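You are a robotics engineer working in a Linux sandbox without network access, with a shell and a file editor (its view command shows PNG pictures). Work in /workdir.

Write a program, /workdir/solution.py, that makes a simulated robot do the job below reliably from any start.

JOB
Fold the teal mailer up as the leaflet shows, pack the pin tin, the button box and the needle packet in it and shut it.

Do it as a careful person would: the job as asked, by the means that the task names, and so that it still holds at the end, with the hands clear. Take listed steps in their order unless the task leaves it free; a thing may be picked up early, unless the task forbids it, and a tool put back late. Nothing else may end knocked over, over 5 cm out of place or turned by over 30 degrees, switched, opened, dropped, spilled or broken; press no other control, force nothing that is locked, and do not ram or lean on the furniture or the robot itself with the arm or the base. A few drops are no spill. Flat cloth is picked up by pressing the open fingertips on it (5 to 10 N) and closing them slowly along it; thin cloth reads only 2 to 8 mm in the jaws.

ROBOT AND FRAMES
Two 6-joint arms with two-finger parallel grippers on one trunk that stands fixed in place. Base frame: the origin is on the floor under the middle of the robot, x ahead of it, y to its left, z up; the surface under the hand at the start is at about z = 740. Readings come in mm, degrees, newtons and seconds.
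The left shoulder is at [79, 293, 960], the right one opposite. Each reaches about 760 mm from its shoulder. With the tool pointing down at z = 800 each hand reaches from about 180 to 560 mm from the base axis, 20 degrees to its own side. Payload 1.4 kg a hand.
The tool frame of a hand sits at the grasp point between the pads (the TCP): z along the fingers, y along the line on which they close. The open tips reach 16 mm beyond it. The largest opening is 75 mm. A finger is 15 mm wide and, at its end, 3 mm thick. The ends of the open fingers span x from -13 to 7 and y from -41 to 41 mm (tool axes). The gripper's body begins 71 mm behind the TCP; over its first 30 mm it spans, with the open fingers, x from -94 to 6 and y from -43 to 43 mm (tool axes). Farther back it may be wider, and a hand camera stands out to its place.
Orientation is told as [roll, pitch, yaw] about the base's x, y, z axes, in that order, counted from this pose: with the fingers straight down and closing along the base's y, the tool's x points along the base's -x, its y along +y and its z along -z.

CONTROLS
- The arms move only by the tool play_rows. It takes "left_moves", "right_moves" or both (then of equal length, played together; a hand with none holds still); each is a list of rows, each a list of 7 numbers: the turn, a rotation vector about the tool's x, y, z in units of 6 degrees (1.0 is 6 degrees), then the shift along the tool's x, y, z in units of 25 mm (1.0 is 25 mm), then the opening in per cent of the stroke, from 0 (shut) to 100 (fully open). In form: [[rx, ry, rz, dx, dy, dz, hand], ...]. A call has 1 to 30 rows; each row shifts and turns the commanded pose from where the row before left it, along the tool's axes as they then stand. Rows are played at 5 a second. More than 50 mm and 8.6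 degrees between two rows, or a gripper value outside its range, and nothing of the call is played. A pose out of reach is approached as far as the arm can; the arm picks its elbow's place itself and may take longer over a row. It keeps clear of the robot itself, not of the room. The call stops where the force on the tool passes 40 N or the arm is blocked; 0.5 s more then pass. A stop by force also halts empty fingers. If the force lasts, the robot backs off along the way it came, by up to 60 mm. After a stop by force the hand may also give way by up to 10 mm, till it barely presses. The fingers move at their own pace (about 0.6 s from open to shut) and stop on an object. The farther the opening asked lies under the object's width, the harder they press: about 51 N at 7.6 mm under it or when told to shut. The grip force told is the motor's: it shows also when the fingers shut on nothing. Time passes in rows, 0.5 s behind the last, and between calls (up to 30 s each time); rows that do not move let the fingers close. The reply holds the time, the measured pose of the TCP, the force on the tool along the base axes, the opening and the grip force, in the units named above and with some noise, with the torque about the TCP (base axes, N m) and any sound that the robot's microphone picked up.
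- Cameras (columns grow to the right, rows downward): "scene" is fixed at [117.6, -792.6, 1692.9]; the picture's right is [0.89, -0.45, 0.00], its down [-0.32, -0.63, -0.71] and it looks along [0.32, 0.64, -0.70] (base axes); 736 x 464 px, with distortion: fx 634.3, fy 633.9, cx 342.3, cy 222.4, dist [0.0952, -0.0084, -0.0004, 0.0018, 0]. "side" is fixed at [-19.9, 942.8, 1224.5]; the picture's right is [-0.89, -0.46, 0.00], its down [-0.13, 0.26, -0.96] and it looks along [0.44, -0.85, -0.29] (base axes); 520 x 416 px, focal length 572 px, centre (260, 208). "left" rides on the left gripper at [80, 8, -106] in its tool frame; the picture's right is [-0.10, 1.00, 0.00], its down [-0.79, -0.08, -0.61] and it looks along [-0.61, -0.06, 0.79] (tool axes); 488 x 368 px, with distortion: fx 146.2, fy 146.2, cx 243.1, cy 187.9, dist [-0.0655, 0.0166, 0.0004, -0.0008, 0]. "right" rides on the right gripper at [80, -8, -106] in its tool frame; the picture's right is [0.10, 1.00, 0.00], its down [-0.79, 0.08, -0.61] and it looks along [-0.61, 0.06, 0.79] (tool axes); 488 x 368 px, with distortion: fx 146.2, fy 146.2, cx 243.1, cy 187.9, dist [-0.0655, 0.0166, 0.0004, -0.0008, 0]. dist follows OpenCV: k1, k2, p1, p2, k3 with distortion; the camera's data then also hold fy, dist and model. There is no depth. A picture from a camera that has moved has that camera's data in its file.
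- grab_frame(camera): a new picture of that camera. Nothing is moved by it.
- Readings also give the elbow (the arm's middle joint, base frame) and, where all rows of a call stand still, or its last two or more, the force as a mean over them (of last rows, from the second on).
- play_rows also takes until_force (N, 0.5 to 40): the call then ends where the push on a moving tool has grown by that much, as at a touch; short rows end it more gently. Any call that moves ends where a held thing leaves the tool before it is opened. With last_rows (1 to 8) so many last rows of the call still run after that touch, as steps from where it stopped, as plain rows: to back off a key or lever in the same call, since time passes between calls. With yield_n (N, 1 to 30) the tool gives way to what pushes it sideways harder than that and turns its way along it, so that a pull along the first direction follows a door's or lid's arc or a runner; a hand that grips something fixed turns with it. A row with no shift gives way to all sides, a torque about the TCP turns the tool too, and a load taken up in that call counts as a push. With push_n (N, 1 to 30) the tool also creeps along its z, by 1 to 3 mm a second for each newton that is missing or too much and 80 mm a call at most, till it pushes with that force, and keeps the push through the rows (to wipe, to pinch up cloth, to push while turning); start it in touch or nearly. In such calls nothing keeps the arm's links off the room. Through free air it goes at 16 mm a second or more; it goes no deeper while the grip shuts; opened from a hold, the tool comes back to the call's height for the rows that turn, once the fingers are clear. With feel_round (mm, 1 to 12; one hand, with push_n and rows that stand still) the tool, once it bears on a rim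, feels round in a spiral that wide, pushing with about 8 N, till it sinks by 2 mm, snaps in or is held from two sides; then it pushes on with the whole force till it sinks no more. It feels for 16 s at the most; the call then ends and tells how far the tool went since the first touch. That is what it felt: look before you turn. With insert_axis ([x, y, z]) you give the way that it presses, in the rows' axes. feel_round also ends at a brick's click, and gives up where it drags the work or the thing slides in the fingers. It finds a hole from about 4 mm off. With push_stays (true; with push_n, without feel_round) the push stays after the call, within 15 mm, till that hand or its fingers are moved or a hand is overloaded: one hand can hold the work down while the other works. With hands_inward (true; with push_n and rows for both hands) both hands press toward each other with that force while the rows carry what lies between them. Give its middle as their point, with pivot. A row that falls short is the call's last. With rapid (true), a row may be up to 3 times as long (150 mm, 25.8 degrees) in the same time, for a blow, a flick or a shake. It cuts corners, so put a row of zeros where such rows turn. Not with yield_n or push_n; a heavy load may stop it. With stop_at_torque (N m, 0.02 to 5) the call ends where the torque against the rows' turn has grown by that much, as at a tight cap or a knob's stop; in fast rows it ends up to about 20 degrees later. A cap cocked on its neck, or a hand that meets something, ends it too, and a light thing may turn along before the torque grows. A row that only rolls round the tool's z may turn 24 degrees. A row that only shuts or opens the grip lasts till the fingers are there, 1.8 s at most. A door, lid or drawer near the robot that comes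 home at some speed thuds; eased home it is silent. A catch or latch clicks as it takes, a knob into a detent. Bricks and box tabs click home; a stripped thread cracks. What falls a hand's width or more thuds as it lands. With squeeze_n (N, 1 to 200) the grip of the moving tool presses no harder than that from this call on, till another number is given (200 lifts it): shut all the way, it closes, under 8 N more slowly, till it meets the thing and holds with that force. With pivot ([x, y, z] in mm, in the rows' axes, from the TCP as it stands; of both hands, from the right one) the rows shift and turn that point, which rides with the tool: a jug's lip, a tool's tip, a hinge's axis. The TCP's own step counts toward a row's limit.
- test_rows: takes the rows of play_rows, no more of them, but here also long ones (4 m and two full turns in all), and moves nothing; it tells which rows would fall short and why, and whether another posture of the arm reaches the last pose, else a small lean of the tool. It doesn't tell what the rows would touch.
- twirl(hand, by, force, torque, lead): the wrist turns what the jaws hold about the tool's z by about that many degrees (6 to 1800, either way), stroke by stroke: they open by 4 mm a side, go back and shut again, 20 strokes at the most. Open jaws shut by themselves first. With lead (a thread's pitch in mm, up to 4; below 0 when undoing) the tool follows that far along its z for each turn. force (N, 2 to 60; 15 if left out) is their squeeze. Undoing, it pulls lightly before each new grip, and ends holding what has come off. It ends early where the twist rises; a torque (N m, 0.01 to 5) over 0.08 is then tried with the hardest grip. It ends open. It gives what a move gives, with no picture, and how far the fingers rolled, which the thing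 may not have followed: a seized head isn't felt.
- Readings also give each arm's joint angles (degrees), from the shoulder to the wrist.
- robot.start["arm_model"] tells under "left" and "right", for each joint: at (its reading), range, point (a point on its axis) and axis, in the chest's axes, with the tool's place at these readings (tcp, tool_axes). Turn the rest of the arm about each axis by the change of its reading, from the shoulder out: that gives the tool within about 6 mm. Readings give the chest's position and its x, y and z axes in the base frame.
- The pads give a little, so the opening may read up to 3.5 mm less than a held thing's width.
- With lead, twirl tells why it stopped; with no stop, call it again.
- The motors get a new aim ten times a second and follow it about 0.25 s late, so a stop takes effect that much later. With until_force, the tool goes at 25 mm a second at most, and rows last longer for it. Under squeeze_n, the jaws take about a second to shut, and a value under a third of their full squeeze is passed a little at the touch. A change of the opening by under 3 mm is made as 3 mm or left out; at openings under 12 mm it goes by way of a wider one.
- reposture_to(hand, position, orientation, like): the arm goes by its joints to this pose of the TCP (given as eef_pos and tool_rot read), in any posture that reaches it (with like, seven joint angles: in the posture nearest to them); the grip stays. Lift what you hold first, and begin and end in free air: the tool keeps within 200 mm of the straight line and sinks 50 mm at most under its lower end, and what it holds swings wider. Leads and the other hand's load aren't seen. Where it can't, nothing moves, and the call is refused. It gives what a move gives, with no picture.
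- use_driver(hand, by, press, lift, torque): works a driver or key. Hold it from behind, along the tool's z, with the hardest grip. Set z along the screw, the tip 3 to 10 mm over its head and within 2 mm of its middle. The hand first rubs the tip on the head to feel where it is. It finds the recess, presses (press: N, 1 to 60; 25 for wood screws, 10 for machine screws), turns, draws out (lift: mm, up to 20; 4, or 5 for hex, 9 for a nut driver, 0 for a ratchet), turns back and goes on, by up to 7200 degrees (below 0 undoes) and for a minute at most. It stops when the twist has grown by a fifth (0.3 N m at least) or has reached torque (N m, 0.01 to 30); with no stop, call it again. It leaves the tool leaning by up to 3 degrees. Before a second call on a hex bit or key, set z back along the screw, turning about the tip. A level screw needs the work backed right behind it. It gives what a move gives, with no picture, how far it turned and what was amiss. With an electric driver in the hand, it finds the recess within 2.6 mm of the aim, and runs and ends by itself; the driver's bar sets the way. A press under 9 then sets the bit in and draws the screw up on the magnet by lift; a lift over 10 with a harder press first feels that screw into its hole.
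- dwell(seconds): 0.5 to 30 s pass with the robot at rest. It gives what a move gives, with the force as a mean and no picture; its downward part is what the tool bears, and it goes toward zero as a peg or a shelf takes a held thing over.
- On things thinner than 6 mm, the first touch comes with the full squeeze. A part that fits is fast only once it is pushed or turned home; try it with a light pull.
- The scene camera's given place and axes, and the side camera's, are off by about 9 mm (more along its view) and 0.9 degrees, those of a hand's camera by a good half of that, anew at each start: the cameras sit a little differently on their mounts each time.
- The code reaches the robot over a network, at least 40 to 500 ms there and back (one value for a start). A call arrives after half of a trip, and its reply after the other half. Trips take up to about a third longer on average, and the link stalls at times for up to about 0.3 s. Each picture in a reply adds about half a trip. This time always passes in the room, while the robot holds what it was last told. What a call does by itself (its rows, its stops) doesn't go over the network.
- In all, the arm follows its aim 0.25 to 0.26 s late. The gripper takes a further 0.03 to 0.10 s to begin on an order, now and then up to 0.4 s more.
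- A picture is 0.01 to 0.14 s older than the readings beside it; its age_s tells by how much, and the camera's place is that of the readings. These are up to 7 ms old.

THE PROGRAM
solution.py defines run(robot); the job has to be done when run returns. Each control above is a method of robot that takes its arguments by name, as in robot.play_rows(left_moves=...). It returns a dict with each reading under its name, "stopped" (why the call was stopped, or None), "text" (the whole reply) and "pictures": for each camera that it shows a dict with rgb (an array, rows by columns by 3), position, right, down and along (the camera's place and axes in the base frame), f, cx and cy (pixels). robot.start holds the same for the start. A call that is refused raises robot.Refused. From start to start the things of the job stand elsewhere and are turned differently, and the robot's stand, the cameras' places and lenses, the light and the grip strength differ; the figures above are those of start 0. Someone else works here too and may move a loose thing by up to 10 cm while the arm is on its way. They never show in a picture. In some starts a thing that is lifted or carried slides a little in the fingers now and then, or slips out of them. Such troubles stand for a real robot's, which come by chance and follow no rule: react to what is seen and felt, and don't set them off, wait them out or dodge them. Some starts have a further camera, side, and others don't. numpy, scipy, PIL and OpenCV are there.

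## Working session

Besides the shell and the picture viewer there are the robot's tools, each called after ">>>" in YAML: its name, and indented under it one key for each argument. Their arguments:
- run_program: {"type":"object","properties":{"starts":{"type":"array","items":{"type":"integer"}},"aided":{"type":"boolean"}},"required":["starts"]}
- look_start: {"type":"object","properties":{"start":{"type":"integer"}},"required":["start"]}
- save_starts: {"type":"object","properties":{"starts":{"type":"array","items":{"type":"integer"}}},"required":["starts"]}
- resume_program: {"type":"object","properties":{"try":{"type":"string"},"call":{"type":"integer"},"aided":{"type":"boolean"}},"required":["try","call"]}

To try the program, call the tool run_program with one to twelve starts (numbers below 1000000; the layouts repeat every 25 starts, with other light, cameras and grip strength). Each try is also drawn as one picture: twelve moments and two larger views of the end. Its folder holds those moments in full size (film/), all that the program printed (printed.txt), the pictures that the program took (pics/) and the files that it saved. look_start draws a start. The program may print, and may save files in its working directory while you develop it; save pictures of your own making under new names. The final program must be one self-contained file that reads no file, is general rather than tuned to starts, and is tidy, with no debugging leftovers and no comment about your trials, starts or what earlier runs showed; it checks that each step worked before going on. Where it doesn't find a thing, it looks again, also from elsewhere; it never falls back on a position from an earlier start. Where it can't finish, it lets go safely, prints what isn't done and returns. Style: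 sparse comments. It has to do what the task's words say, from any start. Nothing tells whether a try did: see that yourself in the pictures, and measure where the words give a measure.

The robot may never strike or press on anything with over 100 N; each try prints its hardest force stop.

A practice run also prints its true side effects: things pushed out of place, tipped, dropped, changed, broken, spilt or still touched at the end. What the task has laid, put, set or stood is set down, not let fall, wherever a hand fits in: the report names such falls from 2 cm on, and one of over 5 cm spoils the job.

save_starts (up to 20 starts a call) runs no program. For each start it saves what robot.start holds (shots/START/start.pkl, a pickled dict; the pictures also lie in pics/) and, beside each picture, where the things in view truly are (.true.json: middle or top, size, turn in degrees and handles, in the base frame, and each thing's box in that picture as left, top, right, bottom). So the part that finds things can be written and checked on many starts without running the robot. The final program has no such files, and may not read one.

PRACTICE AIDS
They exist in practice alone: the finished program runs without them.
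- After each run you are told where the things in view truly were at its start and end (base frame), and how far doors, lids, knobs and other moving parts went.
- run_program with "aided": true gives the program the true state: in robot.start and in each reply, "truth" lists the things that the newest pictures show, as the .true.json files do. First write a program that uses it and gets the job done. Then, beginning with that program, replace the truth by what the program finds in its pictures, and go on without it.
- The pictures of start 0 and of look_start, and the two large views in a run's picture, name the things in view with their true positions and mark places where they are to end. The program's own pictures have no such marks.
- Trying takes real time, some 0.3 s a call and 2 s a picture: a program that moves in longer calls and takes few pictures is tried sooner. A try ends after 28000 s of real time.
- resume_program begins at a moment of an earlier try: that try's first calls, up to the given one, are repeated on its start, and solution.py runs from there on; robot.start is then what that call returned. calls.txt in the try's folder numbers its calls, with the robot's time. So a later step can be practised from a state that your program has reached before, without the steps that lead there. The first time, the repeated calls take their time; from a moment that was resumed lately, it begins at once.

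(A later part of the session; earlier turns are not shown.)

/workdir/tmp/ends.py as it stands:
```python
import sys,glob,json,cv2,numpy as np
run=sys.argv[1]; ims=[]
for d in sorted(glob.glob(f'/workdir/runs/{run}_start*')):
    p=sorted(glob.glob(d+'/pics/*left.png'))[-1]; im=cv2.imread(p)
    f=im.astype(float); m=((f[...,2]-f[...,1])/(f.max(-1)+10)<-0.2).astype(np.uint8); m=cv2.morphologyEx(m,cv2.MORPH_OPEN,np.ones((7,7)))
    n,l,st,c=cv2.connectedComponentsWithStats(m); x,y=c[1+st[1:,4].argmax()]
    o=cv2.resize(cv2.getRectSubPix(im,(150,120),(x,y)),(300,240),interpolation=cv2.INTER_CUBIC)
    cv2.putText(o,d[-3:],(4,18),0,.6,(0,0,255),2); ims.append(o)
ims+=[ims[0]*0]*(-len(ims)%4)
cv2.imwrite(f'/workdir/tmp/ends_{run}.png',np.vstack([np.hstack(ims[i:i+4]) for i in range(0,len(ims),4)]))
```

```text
truly, parts that move: teal mailer left front ear turns from 90 (shut) to 0 (open) degrees: -0 at the start, -29.5 to 160.2 on the way, 89.4 at the end; teal mailer front wall turns from 90 (shut) to 0 (open) degrees: 0 at the start, 0 to 147.3 on the way, 89.1 at the end; teal mailer left outer wall turns from 90 (shut) to 0 (open) degrees: -0 at the start, -0.1 to 90.5 on the way, 89.5 at the end; teal mailer left wall top turns from 90 (shut) to 0 (open) degrees: -0 at the start, -0 to 98.7 on the way, 92.1 at the end; teal mailer left lid wing turns from 90 (shut) to 0 (open) degrees: 0 at the start, -5 to 158.1 on the way, 93.9 at the end; teal mailer left inner wall turns from 90 (shut) to 0 (open) degrees: -0 at the start, -0 to 110.7 on the way, 87.2 at the end; teal mailer left back ear turns from 90 (shut) to 0 (open) degrees: 0 at the start, -67.8 to 152 on the way, 89.4 at the end; teal mailer back wall turns from 90 (shut) to 0 (open) degrees: -0 at the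 start, -0.1 to 157.6 on the way, 91.3 at the end
The mailer is folded, packed and shut.

start 255: the program ran to its end; ended at 1375 s after 558 calls; force stops 0; side effects: none; picture: runs/104_start255/film.png
truly, at the start (base frame, mm): teal mailer middle [399.0, -184.0, 741.0], turned -25.0 degrees; pin tin middle [296.0, 61.0, 748.0], turned -51.0 degrees; teal mailer inside top [400.0, -180.0, 743.0], turned -25.0 degrees; button box middle [286.0, -37.0, 748.0], turned -134.0 degrees; needle packet middle [382.0, 109.0, 748.0], turned 174.0 degrees; teal mailer left front ear middle [282.0, -208.0, 741.0], turned to -0.0 degrees (shut 90.0, open 0.0); teal mailer front wall middle [367.0, -250.0, 741.0], turned to 0.0 degrees (shut 90.0, open 0.0); teal mailer left outer wall middle [303.0, -138.0, 741.0], turned to -0.0 degrees (shut 90.0, open 0.0); teal mailer left wall top middle [275.0, -125.0, 741.0], turned to -0.0 degrees (shut 90.0, open 0.0); teal mailer left back ear middle [344.0, -77.0, 741.0], turned to 0.0 degrees (shut 90.0, open 0.0); teal mailer back wall middle [430.0, -117.0, 741.0], turned to -0.0 degrees (shut 90.0, open 0.0); teal mailer left inner wall middle [248.0, -112.0, 741.0], turned to -0.0 degrees (shut 90.0, open 0.0); teal mailer right front ear middle [453.0, -290.0, 741.0], turned to -0.0 degrees (shut 90.0, open 0.0); teal mailer right outer wall middle [494.0, -229.0, 741.0], turned to -0.0 degrees (shut 90.0, open 0.0); teal mailer left lid wing middle [383.0, -14.0, 741.0], turned to 0.0 degrees (shut 90.0, open 0.0); teal mailer right back ear middle [515.0, -159.0, 741.0], turned to 0.0 degrees (shut 90.0, open 0.0)
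truly, at the end (base frame, mm): teal mailer middle [373.0, -73.0, 741.0], turned 111.0 degrees; pin tin middle [403.0, -93.0, 751.0], turned -68.0 degrees; teal mailer inside top [369.0, -74.0, 743.0], turned 111.0 degrees; button box middle [383.0, -41.0, 751.0], turned 112.0 degrees; needle packet middle [352.0, -81.0, 751.0], turned 109.0 degrees; ribbon reel middle [358.0, -545.0, 778.0], turned 0.0 degrees; ribbon reel middle [304.0, -545.0, 778.0], turned 0.0 degrees; ribbon reel middle [412.0, -545.0, 778.0], turned 0.0 degrees; teal mailer right wall top middle [346.0, -3.0, 796.0], turned to 92.9 degrees (shut 90.0, open 0.0); reel holder middle [412.0, -545.0, 747.0], turned 0.0 degrees; ribbon reel middle [466.0, -545.0, 778.0], turned 0.0 degrees; teal mailer right front ear middle [371.0, 7.0, 768.0], turned to 89.4 degrees (shut 90.0, open 0.0); teal mailer right outer wall middle [345.0, 0.0, 769.0], turned to 89.5 degrees (shut 90.0, open 0.0); teal mailer right inner wall middle [347.0, -6.0, 769.0], turned to 86.4 degrees (shut 90.0, open 0.0); teal mailer right lid wing middle [348.0, -12.0, 775.0], turned to 92.9 degrees (shut 90.0, open 0.0); teal mailer right back ear middle [322.0, -12.0, 767.0], turned to 89.4 degrees (shut 90.0, open 0.0)
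truly, parts that move: teal mailer left front ear turns from 90 (shut) to 0 (open) degrees: -0 at the start, -49.4 to 152.8 on the way, 89.4 at the end; teal mailer front wall turns from 90 (shut) to 0 (open) degrees: 0 at the start, 0 to 152.1 on the way, 89.1 at the end; teal mailer left outer wall turns from 90 (shut) to 0 (open) degrees: -0 at the start, -0.1 to 90.5 on the way, 89.5 at the end; teal mailer left wall top turns from 90 (shut) to 0 (open) degrees: -0 at the start, -0 to 99.2 on the way, 92.3 at the end; teal mailer left back ear turns from 90 (shut) to 0 (open) degrees: 0 at the start, -59.5 to 151.2 on the way, 89.4 at the end; teal mailer back wall turns from 90 (shut) to 0 (open) degrees: -0 at the start, -0.1 to 155 on the way, 91.3 at the end; teal mailer left inner wall turns from 90 (shut) to 0 (open) degrees: -0 at the start, -0 to 111.5 on the way, 86.9 at the end; teal mailer right front ear turns from 90 (shut) to 0 (open) degrees: -0 at the start, -49.4 to 159.3 on the way, 89.4 at the end
The mailer is folded, packed and shut.

start 228: the program ran to its end; ended at 1239 s after 517 calls; force stops 0; side effects: none; picture: runs/104_start228/film.png
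truly, at the start (base frame, mm): teal mailer middle [472.0, -202.0, 741.0], turned -96.0 degrees; pin tin middle [504.0, 121.0, 748.0], turned 51.0 degrees; teal mailer inside top [476.0, -202.0, 743.0], turned -96.0 degrees; button box middle [616.0, 132.0, 748.0], turned 97.0 degrees; needle packet middle [578.0, -14.0, 748.0], turned -1.0 degrees; teal mailer front wall middle [399.0, -194.0, 741.0], turned to 0.0 degrees (shut 90.0, open 0.0); teal mailer left front ear middle [410.0, -100.0, 741.0], turned to -0.0 degrees (shut 90.0, open 0.0); teal mailer right front ear middle [390.0, -289.0, 741.0], turned to -0.0 degrees (shut 90.0, open 0.0); teal mailer left outer wall middle [483.0, -97.0, 741.0], turned to -0.0 degrees (shut 90.0, open 0.0); teal mailer right outer wall middle [461.0, -307.0, 741.0], turned to -0.0 degrees (shut 90.0, open 0.0); teal mailer left wall top middle [487.0, -66.0, 741.0], turned to -0.0 degrees (shut 90.0, open 0.0); teal mailer right wall top middle [458.0, -338.0, 741.0], turned to -0.0 degrees (shut 90.0, open 0.0); teal mailer back wall middle [546.0, -210.0, 741.0], turned to -0.0 degrees (shut 90.0, open 0.0); teal mailer left inner wall middle [490.0, -36.0, 741.0], turned to -0.0 degrees (shut 90.0, open 0.0); teal mailer right inner wall middle [455.0, -368.0, 741.0], turned to -0.0 degrees (shut 90.0, open 0.0); teal mailer left back ear middle [554.0, -115.0, 741.0], turned to 0.0 degrees (shut 90.0, open 0.0)
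truly, at the end (base frame, mm): teal mailer middle [412.0, -64.0, 741.0], turned 111.0 degrees; pin tin middle [442.0, -84.0, 751.0], turned 111.0 degrees; teal mailer inside top [408.0, -65.0, 743.0], turned 111.0 degrees; button box middle [424.0, -32.0, 751.0], turned -69.0 degrees; needle packet middle [391.0, -73.0, 751.0], turned -68.0 degrees; teal mailer right wall top middle [385.0, 7.0, 796.0], turned to 91.0 degrees (shut 90.0, open 0.0); ribbon reel middle [454.0, -545.0, 778.0], turned 0.0 degrees; teal mailer right outer wall middle [384.0, 10.0, 769.0], turned to 89.5 degrees (shut 90.0, open 0.0); teal mailer right front ear middle [410.0, 16.0, 768.0], turned to 89.4 degrees (shut 90.0, open 0.0); teal mailer right inner wall middle [387.0, 3.0, 770.0], turned to 88.3 degrees (shut 90.0, open 0.0); teal mailer right lid wing middle [388.0, -2.0, 775.0], turned to 93.7 degrees (shut 90.0, open 0.0); teal mailer right back ear middle [361.0, -3.0, 767.0], turned to 89.4 degrees (shut 90.0, open 0.0); ribbon reel middle [508.0, -545.0, 778.0], turned 0.0 degrees; teal mailer lid middle [412.0, -64.0, 795.0], turned to 90.8 degrees (shut 90.0, open 0.0); ribbon reel middle [562.0, -545.0, 778.0], turned 0.0 degrees; teal mailer tuck flap middle [453.0, -48.0, 769.0], turned to 88.7 degrees (shut 90.0, open 0.0)
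truly, parts that move: teal mailer front wall turns from 90 (shut) to 0 (open) degrees: 0 at the start, -0.1 to 142.9 on the way, 89.1 at the end; teal mailer left front ear turns from 90 (shut) to 0 (open) degrees: -0 at the start, -18.5 to 150.1 on the way, 89.4 at the end; teal mailer right front ear turns from 90 (shut) to 0 (open) degrees: -0 at the start, -18.5 to 155 on the way, 89.4 at the end; teal mailer left outer wall turns from 90 (shut) to 0 (open) degrees: -0 at the start, -0 to 90.5 on the way, 89.5 at the end; teal mailer right outer wall turns from 90 (shut) to 0 (open) degrees: -0 at the start, -0.1 to 90.5 on the way, 89.5 at the end; teal mailer left wall top turns from 90 (shut) to 0 (open) degrees: -0 at the start, -0 to 99.1 on the way, 92.7 at the end; teal mailer right wall top turns from 90 (shut) to 0 (open) degrees: -0 at the start, -0.1 to 98.4 on the way, 91 at the end; teal mailer back wall turns from 90 (shut) to 0 (open) degrees: -0 at the start, -0.1 to 154 on the way, 91.3 at the end
The mailer is folded, packed and shut.

start 234: the program ran to its end; ended at 1290 s after 478 calls; force stops 0; side effects: none; picture: runs/104_start234/film.png
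truly, at the start (base frame, mm): teal mailer middle [365.0, -244.0, 741.0], turned 118.0 degrees; pin tin middle [501.0, 20.0, 748.0], turned -77.0 degrees; teal mailer inside top [361.0, -246.0, 743.0], turned 118.0 degrees; button box middle [406.0, -28.0, 748.0], turned 75.0 degrees; needle packet middle [312.0, 29.0, 748.0], turned 97.0 degrees; teal mailer back wall middle [299.0, -278.0, 741.0], turned to -0.0 degrees (shut 90.0, open 0.0); teal mailer left back ear middle [345.0, -361.0, 741.0], turned to 0.0 degrees (shut 90.0, open 0.0); teal mailer lid middle [235.0, -312.0, 741.0], turned to -0.0 degrees (shut 90.0, open 0.0); teal mailer left lid wing middle [275.0, -388.0, 741.0], turned to 0.0 degrees (shut 90.0, open 0.0); teal mailer left outer wall middle [414.0, -338.0, 741.0], turned to -0.0 degrees (shut 90.0, open 0.0); teal mailer left wall top middle [428.0, -365.0, 741.0], turned to -0.0 degrees (shut 90.0, open 0.0); teal mailer right back ear middle [257.0, -193.0, 741.0], turned to 0.0 degrees (shut 90.0, open 0.0); teal mailer left inner wall middle [442.0, -392.0, 741.0], turned to -0.0 degrees (shut 90.0, open 0.0); teal mailer right lid wing middle [195.0, -235.0, 741.0], turned to 0.0 degrees (shut 90.0, open 0.0); teal mailer tuck flap middle [174.0, -344.0, 741.0], turned to -0.0 degrees (shut 90.0, open 0.0); teal mailer front wall middle [430.0, -210.0, 741.0], turned to 0.0 degrees (shut 90.0, open 0.0)
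truly, at the end (base frame, mm): teal mailer middle [372.0, -66.0, 741.0], turned 109.0 degrees; pin tin middle [397.0, -89.0, 751.0], turned -69.0 degrees; teal mailer inside top [368.0, -67.0, 743.0], turned 109.0 degrees; button box middle [383.0, -36.0, 751.0], turned 111.0 degrees; needle packet middle [349.0, -77.0, 751.0], turned 111.0 degrees; ribbon reel middle [358.0, -545.0, 778.0], turned 0.0 degrees; ribbon reel middle [304.0, -545.0, 778.0], turned 0.0 degrees; ribbon reel middle [412.0, -545.0, 778.0], turned 0.0 degrees; teal mailer right wall top middle [347.0, 6.0, 796.0], turned to 92.0 degrees (shut 90.0, open 0.0); reel holder middle [412.0, -545.0, 747.0], turned 0.0 degrees; ribbon reel middle [466.0, -545.0, 778.0], turned 0.0 degrees; teal mailer right front ear middle [373.0, 14.0, 768.0], turned to 89.4 degrees (shut 90.0, open 0.0); teal mailer right outer wall middle [346.0, 9.0, 769.0], turned to 89.5 degrees (shut 90.0, open 0.0); teal mailer right inner wall middle [348.0, 2.0, 770.0], turned to 87.2 degrees (shut 90.0, open 0.0); teal mailer right lid wing middle [349.0, -4.0, 775.0], turned to 93.9 degrees (shut 90.0, open 0.0); teal mailer right back ear middle [323.0, -3.0, 767.0], turned to 89.4 degrees (shut 90.0, open 0.0)
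truly, parts that move: teal mailer back wall turns from 90 (shut) to 0 (open) degrees: -0 at the start, -0 to 156.4 on the way, 91.3 at the end; teal mailer left back ear turns from 90 (shut) to 0 (open) degrees: 0 at the start, -63.8 to 154.2 on the way, 89.4 at the end; teal mailer lid turns from 90 (shut) to 0 (open) degrees: -0 at the start, -93.6 to 91.5 on the way, 90.9 at the end; teal mailer left lid wing turns from 90 (shut) to 0 (open) degrees: 0 at the start, -1.4 to 158.4 on the way, 94.1 at the end; teal mailer left outer wall turns from 90 (shut) to 0 (open) degrees: -0 at the start, -0.1 to 90.5 on the way, 89.5 at the end; teal mailer left wall top turns from 90 (shut) to 0 (open) degrees: -0 at the start, -0.4 to 99 on the way, 91.3 at the end; teal mailer right back ear turns from 90 (shut) to 0 (open) degrees: 0 at the start, -63.8 to 150.1 on the way, 89.4 at the end; teal mailer left inner wall turns from 90 (shut) to 0 (open) degrees: -0 at the start, -0 to 111.4 on the way, 87.9 at the end
The mailer is folded, packed and shut.

start 237: the program ran to its end; ended at 1513 s after 661 calls; force stops 1, the hardest at 40 N; side effects: none; picture: runs/104_start237/film.png
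truly, at the start (base frame, mm): teal mailer middle [339.0, -94.0, 741.0], turned 18.0 degrees; pin tin middle [256.0, 205.0, 748.0], turned 168.0 degrees; teal mailer inside top [338.0, -90.0, 743.0], turned 18.0 degrees; button box middle [457.0, 92.0, 748.0], turned -173.0 degrees; needle packet middle [479.0, 186.0, 748.0], turned 85.0 degrees; teal mailer left back ear middle [226.0, -54.0, 741.0], turned to 0.0 degrees (shut 90.0, open 0.0); teal mailer back wall middle [316.0, -23.0, 741.0], turned to -0.0 degrees (shut 90.0, open 0.0); teal mailer tuck flap middle [273.0, 111.0, 741.0], turned to -0.0 degrees (shut 90.0, open 0.0); teal mailer left outer wall middle [238.0, -126.0, 741.0], turned to -0.0 degrees (shut 90.0, open 0.0); teal mailer left lid wing middle [211.0, 19.0, 741.0], turned to 0.0 degrees (shut 90.0, open 0.0); teal mailer lid middle [294.0, 46.0, 741.0], turned to -0.0 degrees (shut 90.0, open 0.0); teal mailer left wall top middle [209.0, -136.0, 741.0], turned to -0.0 degrees (shut 90.0, open 0.0); teal mailer right lid wing middle [376.0, 72.0, 741.0], turned to 0.0 degrees (shut 90.0, open 0.0); teal mailer left inner wall middle [180.0, -145.0, 741.0], turned to -0.0 degrees (shut 90.0, open 0.0); teal mailer left front ear middle [271.0, -192.0, 741.0], turned to -0.0 degrees (shut 90.0, open 0.0); teal mailer front wall middle [362.0, -164.0, 741.0], turned to 0.0 degrees (shut 90.0, open 0.0)
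truly, at the end (base frame, mm): teal mailer middle [377.0, 16.0, 741.0], turned 106.0 degrees; pin tin middle [404.0, -6.0, 751.0], turned 109.0 degrees; teal mailer inside top [373.0, 15.0, 743.0], turned 106.0 degrees; button box middle [389.0, 48.0, 751.0], turned 109.0 degrees; needle packet middle [352.0, 11.0, 751.0], turned 106.0 degrees; ribbon reel middle [308.0, -445.0, 778.0], turned 0.0 degrees; ribbon reel middle [362.0, -445.0, 778.0], turned 0.0 degrees; ribbon reel middle [254.0, -445.0, 778.0], turned 0.0 degrees; ribbon reel middle [416.0, -445.0, 778.0], turned 0.0 degrees; reel holder middle [362.0, -445.0, 747.0], turned 0.0 degrees; teal mailer right wall top middle [356.0, 88.0, 796.0], turned to 92.1 degrees (shut 90.0, open 0.0); ribbon reel middle [470.0, -445.0, 778.0], turned 0.0 degrees; teal mailer right outer wall middle [355.0, 91.0, 769.0], turned to 89.5 degrees (shut 90.0, open 0.0); teal mailer right front ear middle [382.0, 96.0, 768.0], turned to 89.4 degrees (shut 90.0, open 0.0); teal mailer right inner wall middle [357.0, 84.0, 770.0], turned to 87.2 degrees (shut 90.0, open 0.0); teal mailer right lid wing middle [357.0, 79.0, 775.0], turned to 93.5 degrees (shut 90.0, open 0.0)
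truly, parts that move: teal mailer left back ear turns from 90 (shut) to 0 (open) degrees: 0 at the start, -64.3 to 152.4 on the way, 89.4 at the end; teal mailer back wall turns from 90 (shut) to 0 (open) degrees: -0 at the start, -0.2 to 156.5 on the way, 91.4 at the end; teal mailer tuck flap turns from 90 (shut) to 0 (open) degrees: -0 at the start, -18.7 to 140.6 on the way, 88.7 at the end; teal mailer left outer wall turns from 90 (shut) to 0 (open) degrees: -0 at the start, -0.1 to 90.5 on the way, 89.5 at the end; teal mailer left lid wing turns from 90 (shut) to 0 (open) degrees: 0 at the start, -1.2 to 157.7 on the way, 93.6 at the end; teal mailer lid turns from 90 (shut) to 0 (open) degrees: -0 at the start, -94.1 to 91.5 on the way, 90.9 at the end; teal mailer left wall top turns from 90 (shut) to 0 (open) degrees: -0 at the start, -0.5 to 99.3 on the way, 93.1 at the end; teal mailer right lid wing turns from 90 (shut) to 0 (open) degrees: 0 at the start, 0 to 157.4 on the way, 93.5 at the end
Could not lay the blank out: the blank does not slide.
Could not fold the back wall: stopped in row 6 (left hand): the force on the tool passed its limit at 40 N (the readings are from after the stop); the commanded pose is now the measured one.
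The mailer is folded, packed and shut.

start 243: the program ran to its end; ended at 1238 s after 503 calls; force stops 0; side effects: none; picture: runs/104_start243/film.png
truly, at the start (base frame, mm): teal mailer middle [454.0, -100.0, 741.0], turned 57.0 degrees; pin tin middle [445.0, 192.0, 748.0], turned -56.0 degrees; teal mailer inside top [451.0, -98.0, 743.0], turned 57.0 degrees; button box middle [368.0, 147.0, 748.0], turned -75.0 degrees; needle packet middle [442.0, 104.0, 748.0], turned -87.0 degrees; teal mailer left back ear middle [342.0, -141.0, 741.0], turned to 0.0 degrees (shut 90.0, open 0.0); teal mailer left outer wall middle [397.0, -190.0, 741.0], turned to -0.0 degrees (shut 90.0, open 0.0); teal mailer left wall top middle [380.0, -216.0, 741.0], turned to -0.0 degrees (shut 90.0, open 0.0); teal mailer left inner wall middle [364.0, -241.0, 741.0], turned to -0.0 degrees (shut 90.0, open 0.0); teal mailer left lid wing middle [284.0, -94.0, 741.0], turned to 0.0 degrees (shut 90.0, open 0.0); teal mailer back wall middle [392.0, -60.0, 741.0], turned to -0.0 degrees (shut 90.0, open 0.0); teal mailer left front ear middle [464.0, -219.0, 741.0], turned to -0.0 degrees (shut 90.0, open 0.0); teal mailer lid middle [331.0, -21.0, 741.0], turned to -0.0 degrees (shut 90.0, open 0.0); teal mailer front wall middle [516.0, -140.0, 741.0], turned to 0.0 degrees (shut 90.0, open 0.0); teal mailer tuck flap middle [273.0, 16.0, 741.0], turned to -0.0 degrees (shut 90.0, open 0.0); teal mailer right back ear middle [444.0, 19.0, 741.0], turned to 0.0 degrees (shut 90.0, open 0.0)
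truly, at the end (base frame, mm): teal mailer middle [385.0, -28.0, 741.0], turned 106.0 degrees; pin tin middle [414.0, -49.0, 751.0], turned -75.0 degrees; teal mailer inside top [381.0, -29.0, 743.0], turned 106.0 degrees; button box middle [398.0, 3.0, 751.0], turned 106.0 degrees; needle packet middle [359.0, -34.0, 751.0], turned -75.0 degrees; ribbon reel middle [354.0, -495.0, 778.0], turned 0.0 degrees; ribbon reel middle [408.0, -495.0, 778.0], turned 0.0 degrees; ribbon reel middle [462.0, -495.0, 778.0], turned 0.0 degrees; teal mailer right wall top middle [364.0, 45.0, 796.0], turned to 91.6 degrees (shut 90.0, open 0.0); teal mailer right outer wall middle [363.0, 48.0, 769.0], turned to 89.5 degrees (shut 90.0, open 0.0); teal mailer right front ear middle [390.0, 52.0, 768.0], turned to 89.4 degrees (shut 90.0, open 0.0); teal mailer right inner wall middle [365.0, 41.0, 770.0], turned to 87.6 degrees (shut 90.0, open 0.0); teal mailer right lid wing middle [366.0, 35.0, 775.0], turned to 93.4 degrees (shut 90.0, open 0.0); teal mailer right back ear middle [339.0, 37.0, 767.0], turned to 89.4 degrees (shut 90.0, open 0.0); reel holder middle [462.0, -495.0, 747.0], turned 0.0 degrees; ribbon reel middle [516.0, -495.0, 778.0], turned 0.0 degrees
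truly, parts that move: teal mailer left back ear turns from 90 (shut) to 0 (open) degrees: 0 at the start, -54.8 to 148.4 on the way, 89.4 at the end; teal mailer left outer wall turns from 90 (shut) to 0 (open) degrees: -0 at the start, -0.3 to 90.5 on the way, 89.5 at the end; teal mailer left wall top turns from 90 (shut) to 0 (open) degrees: -0 at the start, -0.4 to 99 on the way, 90.5 at the end; teal mailer left inner wall turns from 90 (shut) to 0 (open) degrees: -0 at the start, -0 to 109.5 on the way, 88.8 at the end; teal mailer left lid wing turns from 90 (shut) to 0 (open) degrees: 0 at the start, -0.2 to 158.4 on the way, 94.2 at the end; teal mailer back wall turns from 90 (shut) to 0 (open) degrees: -0 at the start, -0.1 to 153.6 on the way, 91.3 at the end; teal mailer left front ear turns from 90 (shut) to 0 (open) degrees: -0 at the start, -28.3 to 157.2 on the way, 89.4 at the end; teal mailer lid turns from 90 (shut) to 0 (open) degrees: -0 at the start, -94.2 to 91.5 on the way, 90.9 at the end
The mailer is folded, packed and shut.

start 249: the program ran to its end; ended at 1497 s after 531 calls; force stops 0; side effects: none; picture: runs/104_start249/film.png
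truly, at the start (base frame, mm): teal mailer middle [302.0, -162.0, 741.0], turned -77.0 degrees; pin tin middle [380.0, 11.0, 748.0], turned 112.0 degrees; teal mailer inside top [306.0, -162.0, 743.0], turned -77.0 degrees; button box middle [401.0, 101.0, 748.0], turned -17.0 degrees; needle packet middle [510.0, 155.0, 748.0], turned -135.0 degrees; teal mailer front wall middle [230.0, -179.0, 741.0], turned to 0.0 degrees (shut 90.0, open 0.0); teal mailer left inner wall middle [265.0, 0.0, 741.0], turned to -0.0 degrees (shut 90.0, open 0.0); teal mailer back wall middle [374.0, -146.0, 741.0], turned to -0.0 degrees (shut 90.0, open 0.0); teal mailer left wall top middle [272.0, -29.0, 741.0], turned to -0.0 degrees (shut 90.0, open 0.0); teal mailer right outer wall middle [325.0, -266.0, 741.0], turned to -0.0 degrees (shut 90.0, open 0.0); teal mailer right front ear middle [252.0, -271.0, 741.0], turned to -0.0 degrees (shut 90.0, open 0.0); teal mailer left front ear middle [210.0, -86.0, 741.0], turned to -0.0 degrees (shut 90.0, open 0.0); teal mailer left outer wall middle [278.0, -59.0, 741.0], turned to -0.0 degrees (shut 90.0, open 0.0); teal mailer right back ear middle [393.0, -239.0, 741.0], turned to 0.0 degrees (shut 90.0, open 0.0); teal mailer left back ear middle [352.0, -54.0, 741.0], turned to 0.0 degrees (shut 90.0, open 0.0); teal mailer right wall top middle [332.0, -296.0, 741.0], turned to -0.0 degrees (shut 90.0, open 0.0)
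truly, at the end (base frame, mm): teal mailer middle [384.0, -39.0, 741.0], turned 107.0 degrees; pin tin middle [412.0, -61.0, 751.0], turned -72.0 degrees; teal mailer inside top [380.0, -40.0, 743.0], turned 107.0 degrees; button box middle [394.0, -7.0, 751.0], turned -72.0 degrees; needle packet middle [360.0, -47.0, 751.0], turned 108.0 degrees; ribbon reel middle [308.0, -495.0, 778.0], turned 0.0 degrees; ribbon reel middle [362.0, -495.0, 778.0], turned 0.0 degrees; ribbon reel middle [254.0, -495.0, 778.0], turned 0.0 degrees; ribbon reel middle [416.0, -495.0, 778.0], turned 0.0 degrees; reel holder middle [362.0, -495.0, 747.0], turned 0.0 degrees; ribbon reel middle [470.0, -495.0, 778.0], turned 0.0 degrees; teal mailer right wall top middle [361.0, 33.0, 796.0], turned to 91.2 degrees (shut 90.0, open 0.0); teal mailer right outer wall middle [360.0, 36.0, 769.0], turned to 89.5 degrees (shut 90.0, open 0.0); teal mailer right front ear middle [387.0, 41.0, 768.0], turned to 89.4 degrees (shut 90.0, open 0.0); teal mailer right inner wall middle [362.0, 29.0, 770.0], turned to 88.0 degrees (shut 90.0, open 0.0); teal mailer right lid wing middle [363.0, 23.0, 775.0], turned to 94.2 degrees (shut 90.0, open 0.0)
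truly, parts that move: teal mailer front wall turns from 90 (shut) to 0 (open) degrees: 0 at the start, 0 to 145.6 on the way, 89.1 at the end; teal mailer left inner wall turns from 90 (shut) to 0 (open) degrees: -0 at the start, -0 to 111.2 on the way, 87.7 at the end; teal mailer back wall turns from 90 (shut) to 0 (open) degrees: -0 at the start, -0.1 to 156.8 on the way, 91.3 at the end; teal mailer left wall top turns from 90 (shut) to 0 (open) degrees: -0 at the start, -0.1 to 99.3 on the way, 91.5 at the end; teal mailer right outer wall turns from 90 (shut) to 0 (open) degrees: -0 at the start, -0 to 90.5 on the way, 89.5 at the end; teal mailer right front ear turns from 90 (shut) to 0 (open) degrees: -0 at the start, -26.2 to 153.8 on the way, 89.4 at the end; teal mailer left front ear turns from 90 (shut) to 0 (open) degrees: -0 at the start, -26.2 to 156.1 on the way, 89.4 at the end; teal mailer left outer wall turns from 90 (shut) to 0 (open) degrees: -0 at the start, -0.1 to 90.5 on the way, 89.5 at the end
The mailer is folded, packed and shut.

start 245: the program ran to its end; ended at 1108 s after 464 calls; force stops 0; side effects: none; picture: runs/104_start245/film.png
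truly, at the start (base frame, mm): teal mailer middle [470.0, -203.0, 741.0], turned -172.0 degrees; pin tin middle [488.0, 73.0, 748.0], turned -140.0 degrees; teal mailer inside top [470.0, -207.0, 743.0], turned -172.0 degrees; button box middle [402.0, -15.0, 748.0], turned 167.0 degrees; needle packet middle [607.0, -18.0, 748.0], turned 140.0 degrees; teal mailer right wall top middle [334.0, -222.0, 741.0], turned to -0.0 degrees (shut 90.0, open 0.0); teal mailer right inner wall middle [304.0, -226.0, 741.0], turned to -0.0 degrees (shut 90.0, open 0.0); teal mailer right outer wall middle [365.0, -217.0, 741.0], turned to -0.0 degrees (shut 90.0, open 0.0); teal mailer right back ear middle [385.0, -288.0, 741.0], turned to 0.0 degrees (shut 90.0, open 0.0); teal mailer right front ear middle [366.0, -144.0, 741.0], turned to -0.0 degrees (shut 90.0, open 0.0); teal mailer right lid wing middle [404.0, -360.0, 741.0], turned to 0.0 degrees (shut 90.0, open 0.0); teal mailer back wall middle [480.0, -277.0, 741.0], turned to -0.0 degrees (shut 90.0, open 0.0); teal mailer front wall middle [460.0, -130.0, 741.0], turned to 0.0 degrees (shut 90.0, open 0.0); teal mailer lid middle [489.0, -348.0, 741.0], turned to -0.0 degrees (shut 90.0, open 0.0); teal mailer tuck flap middle [499.0, -416.0, 741.0], turned to -0.0 degrees (shut 90.0, open 0.0); teal mailer left back ear middle [574.0, -262.0, 741.0], turned to 0.0 degrees (shut 90.0, open 0.0)
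truly, at the end (base frame, mm): teal mailer middle [374.0, -83.0, 741.0], turned 109.0 degrees; pin tin middle [402.0, -101.0, 751.0], turned 109.0 degrees; teal mailer inside top [370.0, -84.0, 743.0], turned 109.0 degrees; button box middle [384.0, -47.0, 751.0], turned 110.0 degrees; needle packet middle [351.0, -91.0, 751.0], turned 110.0 degrees; ribbon reel middle [354.0, -595.0, 778.0], turned 0.0 degrees; teal mailer right wall top middle [350.0, -12.0, 796.0], turned to 91.8 degrees (shut 90.0, open 0.0); ribbon reel middle [408.0, -595.0, 778.0], turned 0.0 degrees; teal mailer right outer wall middle [349.0, -9.0, 769.0], turned to 89.5 degrees (shut 90.0, open 0.0); teal mailer right front ear middle [375.0, -3.0, 768.0], turned to 89.4 degrees (shut 90.0, open 0.0); teal mailer right inner wall middle [351.0, -15.0, 770.0], turned to 87.5 degrees (shut 90.0, open 0.0); teal mailer right lid wing middle [352.0, -21.0, 775.0], turned to 93.9 degrees (shut 90.0, open 0.0); teal mailer right back ear middle [325.0, -20.0, 767.0], turned to 89.4 degrees (shut 90.0, open 0.0); ribbon reel middle [462.0, -595.0, 778.0], turned 0.0 degrees; reel holder middle [462.0, -595.0, 747.0], turned 0.0 degrees; teal mailer lid middle [374.0, -83.0, 795.0], turned to 90.4 degrees (shut 90.0, open 0.0)
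truly, parts that move: teal mailer right wall top turns from 90 (shut) to 0 (open) degrees: -0 at the start, -0 to 99.2 on the way, 91.8 at the end; teal mailer right inner wall turns from 90 (shut) to 0 (open) degrees: -0 at the start, -0 to 110.6 on the way, 87.5 at the end; teal mailer right outer wall turns from 90 (shut) to 0 (open) degrees: -0 at the start, -0 to 90.5 on the way, 89.5 at the end; teal mailer right back ear turns from 90 (shut) to 0 (open) degrees: 0 at the start, -65.8 to 145.3 on the way, 89.4 at the end; teal mailer right front ear turns from 90 (shut) to 0 (open) degrees: -0 at the start, -22.8 to 154.8 on the way, 89.4 at the end; teal mailer right lid wing turns from 90 (shut) to 0 (open) degrees: 0 at the start, 0 to 158 on the way, 93.9 at the end; teal mailer back wall turns from 90 (shut) to 0 (open) degrees: -0 at the start, -0.1 to 157 on the way, 91.3 at the end; teal mailer front wall turns from 90 (shut) to 0 (open) degrees: 0 at the start, -0.1 to 144.5 on the way, 89.1 at the end
The mailer is folded, packed and shut.

start 231: the program ran to its end; ended at 1307 s after 542 calls; force stops 0; side effects: none; picture: runs/104_start231/film.png
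truly, at the start (base frame, mm): teal mailer middle [311.0, -58.0, 741.0], turned -109.0 degrees; pin tin middle [265.0, 148.0, 748.0], turned -134.0 degrees; teal mailer inside top [315.0, -59.0, 743.0], turned -109.0 degrees; button box middle [557.0, 130.0, 748.0], turned 106.0 degrees; needle packet middle [479.0, 113.0, 748.0], turned -138.0 degrees; teal mailer back wall middle [381.0, -82.0, 741.0], turned to -0.0 degrees (shut 90.0, open 0.0); teal mailer right outer wall middle [276.0, -158.0, 741.0], turned to -0.0 degrees (shut 90.0, open 0.0); teal mailer right back ear middle [348.0, -171.0, 741.0], turned to 0.0 degrees (shut 90.0, open 0.0); teal mailer front wall middle [241.0, -33.0, 741.0], turned to 0.0 degrees (shut 90.0, open 0.0); teal mailer right wall top middle [266.0, -187.0, 741.0], turned to -0.0 degrees (shut 90.0, open 0.0); teal mailer right front ear middle [211.0, -123.0, 741.0], turned to -0.0 degrees (shut 90.0, open 0.0); teal mailer lid middle [449.0, -106.0, 741.0], turned to -0.0 degrees (shut 90.0, open 0.0); teal mailer left back ear middle [411.0, 8.0, 741.0], turned to 0.0 degrees (shut 90.0, open 0.0); teal mailer left outer wall middle [346.0, 43.0, 741.0], turned to -0.0 degrees (shut 90.0, open 0.0); teal mailer right lid wing middle [420.0, -188.0, 741.0], turned to 0.0 degrees (shut 90.0, open 0.0); teal mailer right inner wall middle [256.0, -215.0, 741.0], turned to -0.0 degrees (shut 90.0, open 0.0)
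truly, at the end (base frame, mm): teal mailer middle [388.0, -23.0, 741.0], turned 105.0 degrees; pin tin middle [412.0, -48.0, 751.0], turned -74.0 degrees; teal mailer inside top [384.0, -24.0, 743.0], turned 105.0 degrees; button box middle [400.0, 9.0, 751.0], turned 106.0 degrees; needle packet middle [361.0, -28.0, 751.0], turned -76.0 degrees; ribbon reel middle [308.0, -495.0, 778.0], turned 0.0 degrees; ribbon reel middle [362.0, -495.0, 778.0], turned 0.0 degrees; ribbon reel middle [254.0, -495.0, 778.0], turned 0.0 degrees; ribbon reel middle [416.0, -495.0, 778.0], turned 0.0 degrees; reel holder middle [362.0, -495.0, 747.0], turned 0.0 degrees; teal mailer right wall top middle [368.0, 49.0, 796.0], turned to 92.2 degrees (shut 90.0, open 0.0); ribbon reel middle [470.0, -495.0, 778.0], turned 0.0 degrees; teal mailer right outer wall middle [367.0, 53.0, 769.0], turned to 89.5 degrees (shut 90.0, open 0.0); teal mailer right front ear middle [394.0, 56.0, 768.0], turned to 89.4 degrees (shut 90.0, open 0.0); teal mailer right inner wall middle [369.0, 46.0, 770.0], turned to 87.0 degrees (shut 90.0, open 0.0); teal mailer right lid wing middle [370.0, 40.0, 775.0], turned to 93.1 degrees (shut 90.0, open 0.0)
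truly, parts that move: teal mailer back wall turns from 90 (shut) to 0 (open) degrees: -0 at the start, -0.2 to 153.1 on the way, 91.4 at the end; teal mailer right outer wall turns from 90 (shut) to 0 (open) degrees: -0 at the start, -0 to 90.5 on the way, 89.5 at the end; teal mailer right back ear turns from 90 (shut) to 0 (open) degrees: 0 at the start, -52.9 to 152.7 on the way, 89.4 at the end; teal mailer front wall turns from 90 (shut) to 0 (open) degrees: 0 at the start, 0 to 147 on the way, 89.1 at the end; teal mailer right wall top turns from 90 (shut) to 0 (open) degrees: -0 at the start, -0 to 97.6 on the way, 92.2 at the end; teal mailer right front ear turns from 90 (shut) to 0 (open) degrees: -0 at the start, -28.5 to 151.3 on the way, 89.4 at the end; teal mailer lid turns from 90 (shut) to 0 (open) degrees: -0 at the start, -94.7 to 91.5 on the way, 90.9 at the end; teal mailer left back ear turns from 90 (shut) to 0 (open) degrees: 0 at the start, -52.9 to 151.1 on the way, 89.4 at the end
Could not put the pin tin aside: the fingers do not hold the pin tin.
Could not put the pin tin aside: the pin tin has been moved.
The mailer is folded, packed and shut.
```

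```bash
cd /workdir && python tmp/ends.py 104; grep -n "def lay_out" -A62 main.py | sed -n 12,70p; ls runs/104_start237/pics | grep png | sed -n 20,75p | tr '\n' ' '
```

```text
1634-            place, gain = self.best_place(plans, 180, allowed=self.confined)
1635-            if gain < 0.7 + 0.02 * strokes**2:
1636-                self.laid_at = self.box[:2]
1637-                return
1638-            self.slide_blank(place)
1639-            self.find_blank_again(right)
1640-        raise Setback("the blank does not slide")
1641-
1642-    def take_lid(self):
1643-        arm, back = self.right, self.angle("back")
1644-        slope = back + self.angle("lid")
1645-        T = behind(*chain_end([WALL, LID_REACH], [back, slope - back])[0], 90 - max(slope, 27))
1646-        self.travel(arm, self.frame @ backed(T, 95), 50)
1647-        self.work(arm, [backed(T, 25), T], [50, 32], step=12)
1648-        self.grip_card(arm)
1649-
1650-    def fold_back_wall(self):
1651-        left, right = self.arms
1652-        self.go_home(right)
1653-        self.look(left, PIN_FOR_BACK)
1654-        if self.angle("back") > 75:
1655-            return
1656-        if np.linalg.norm(self.box[:2] - self.laid_at) > 25 and max(self.box[6:]) < 20:
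1657-            self.lay_out()
1658-            self.go_home(right)
1659-        self.pin_floor(left, PIN_FOR_BACK, 14)
1660-        for overlap in (10, 12, 9, 11, 14, None):
1661-            self.look(right, behind(200, 60, 20))
1662-            if np.linalg.norm((left.hold - PIN_FOR_BACK)[:2, 3]) > 18:
1663-                raise Setback("the blank has been moved")
1664-            if chain_end([WALL, LID, TUCK], [self.angle(name) for name in ("back", "lid", "tuck")])[0][1] > 32:
1665-                break
1666-            if overlap is None:
1667-                raise Setback("the tuck does not come off the table")
1668-            self.travel(right, self.frame @ behind(203, 50, 0), 0)
1669-            self.approach(right, behind(203, 8, 0), 20)
1670-            self.work(right, behind(203, -4.5, 0), step=4)
1671-            path = tuck_lift_path(overlap)
1672-            self.work(right, path[:2], step=3, rest=0)
1673-            self.work(right, path[2:], step=12, rest=0)
1674-            self.work(right, [behind(150, 125, 48), behind(195, 85, 52), behind(225, 75, 55)], step=14)
1675-            self.expect({"back": 6, "lid": 11})
1676-        self.work(left, [left.hold, raised(left.hold, 10)], step=6)
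1677-        self.take_lid()
1678-        self.press_floor(left, 14)
1679-        self.expect({"back": 88, "lid": -40})
1680-        self.box = creased(self.box, {("back ear", side): -28 for side in (1, -1)})
1681-        legs = [leg for leg in ((15, 25), (32, 40), (50, 60), (72, 85), (100, 115), (128, 141), (154,))
1682-                if leg[-1] > self.angle("back")]
1683-        crease = apply(inv(lid_grip(0, 0)), (46.5 + WALL) * Y)
1684-        self.push(right, [[lid_push(angle) for angle in leg] for leg in legs], 1.5, crease)
1685-        self.wait(SETTING_TIME)
045_left.png 052_left.png 061_left.png 068_left.png 077_left.png 084_left.png 093_left.png 114_right.png 132_right.png 150_right.png 168_right.png 189_right.png 209_right.png 227_right.png 244_right.png 262_right.png 280_right.png 286_left.png 291_left.png 297_right.png 306_right.png 320_left.png 326_right.png 348_left.png 362_left.png 381_left.png 394_left.png 401_right.png 412_right.png 424_right.png 435_right.png 444_left.png 456_left.png 462_left.png 474_left.png 480_left.png 492_left.png 512_left.png 527_left.png 536_right.png 563_right.png 578_left.png 580_left.png 587_left.png 594_left.png 596_left.png 598_left.png 604_left.png 610_left.png 612_left.png 614_left.png 621_left.png 627_left.png 629_left.png 638_right.png 650_right.png 
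```

View /workdir/tmp/ends_104.png

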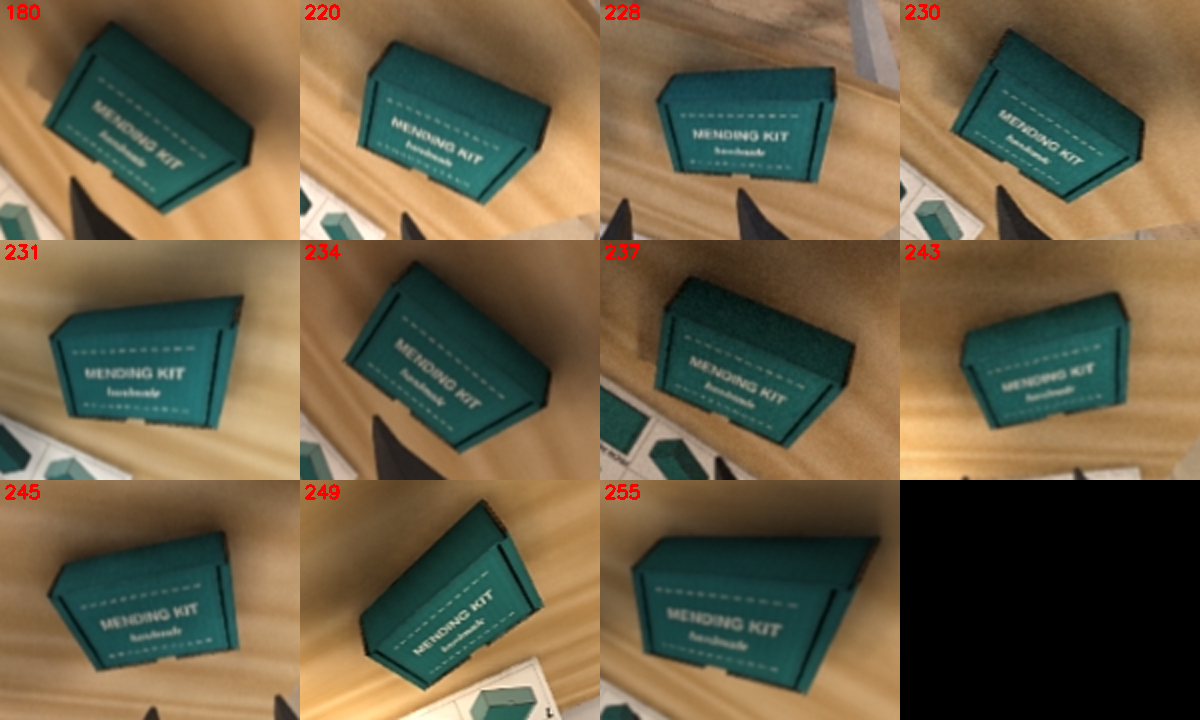

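```bash
cd /workdir && cmp solution.py good_102.py && echo same && python3 -m py_compile solution.py && echo compiles && wc -l solution.py && grep -nE "open\(|pickle|truth|imwrite|np\.save|np\.load|\.json" solution.py; grep -n "^import\|^from" solution.py; grep -n "#" solution.py | head -40
```

```text
same
compiles
2087 solution.py
6:import copy
7:import re
8:from contextlib import suppress
9:from itertools import product
11:import cv2
12:import numpy as np
13:from scipy.ndimage import binary_opening, minimum_filter1d
14:from scipy.optimize import minimize
15:from scipy.spatial import cKDTree
16:from scipy.spatial.distance import cdist
28:# ---------------------------------------------------------------- geometry
114:# ---------------------------------------------------------------- arms
117:STIFFNESS = np.array([5, 5, 4, 0.25, 0.25, 0.2])  # N m per degree
118:FRICTION = np.array([0.18, 0.3, 0.2, 0.35, 0.3, 0.4])  # degrees by which a joint trails its aim
119:ERROR_SPREAD = np.array([0.5, 0.5, 0.5, 3, 2, 3, 4, 4, 7, 0.4, 0.4, 0.4, 2, 2, 2, 0.4, 0.4, 0.2])  # of Arm.errors
120:ZEROED_AT = np.array([400.0, 300.0, 800.0])  # about here the readings fit whatever the joints' offsets
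123:FULL_STRETCH = 508.0  # with a straighter elbow the joints' friction reads as an overload
157:        self.errors = np.zeros(18)  # joint offsets, the camera's shift and turn, the base's shift and turn
163:        self.lead, self.trim = np.zeros((2, 6))  # what the commands add against friction and against sag
266:# ---------------------------------------------------------------- shapes
439:# ---------------------------------------------------------------- vision
728:# ---------------------------------------------------------------- motion
934:# ---------------------------------------------------------------- hand poses in the mailer's frame
937:LID_REACH = 67.0  # from the lid's crease to the fingertips that hold it
998:    else:  # low on the ear, or its foot jams on the floor; slim side toward the lid's wing
1098:# ---------------------------------------------------------------- the work place
1445:# ---------------------------------------------------------------- the job
1450:SETTING_TIME = 8  # a crease that is held so long keeps about 0.6 of its fold
```

```bash
cd /workdir && ls -d runs/10[234]_* | wc -l && for d in runs/104_start237 runs/103_start219 runs/102_start198 runs/102_start202; do echo "== $d"; tail -n 25 $d/printed.txt; done
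```

```text
35
== runs/104_start237
Could not lay the blank out: the blank does not slide.
Could not fold the back wall: stopped in row 6 (left hand): the force on the tool passed its limit at 40 N (the readings are from after the stop); the commanded pose is now the measured one.
The mailer is folded, packed and shut.
== runs/103_start219
Could not shut the lid: the lid does not stay shut.
The mailer is folded, packed and shut.
== runs/102_start198
Could not pack the needle packet: the fingers do not hold the needle packet.
The mailer is folded, packed and shut.
== runs/102_start202
Could not put the pin tin aside: the fingers do not hold the pin tin.
The mailer is folded, packed and shut.
```

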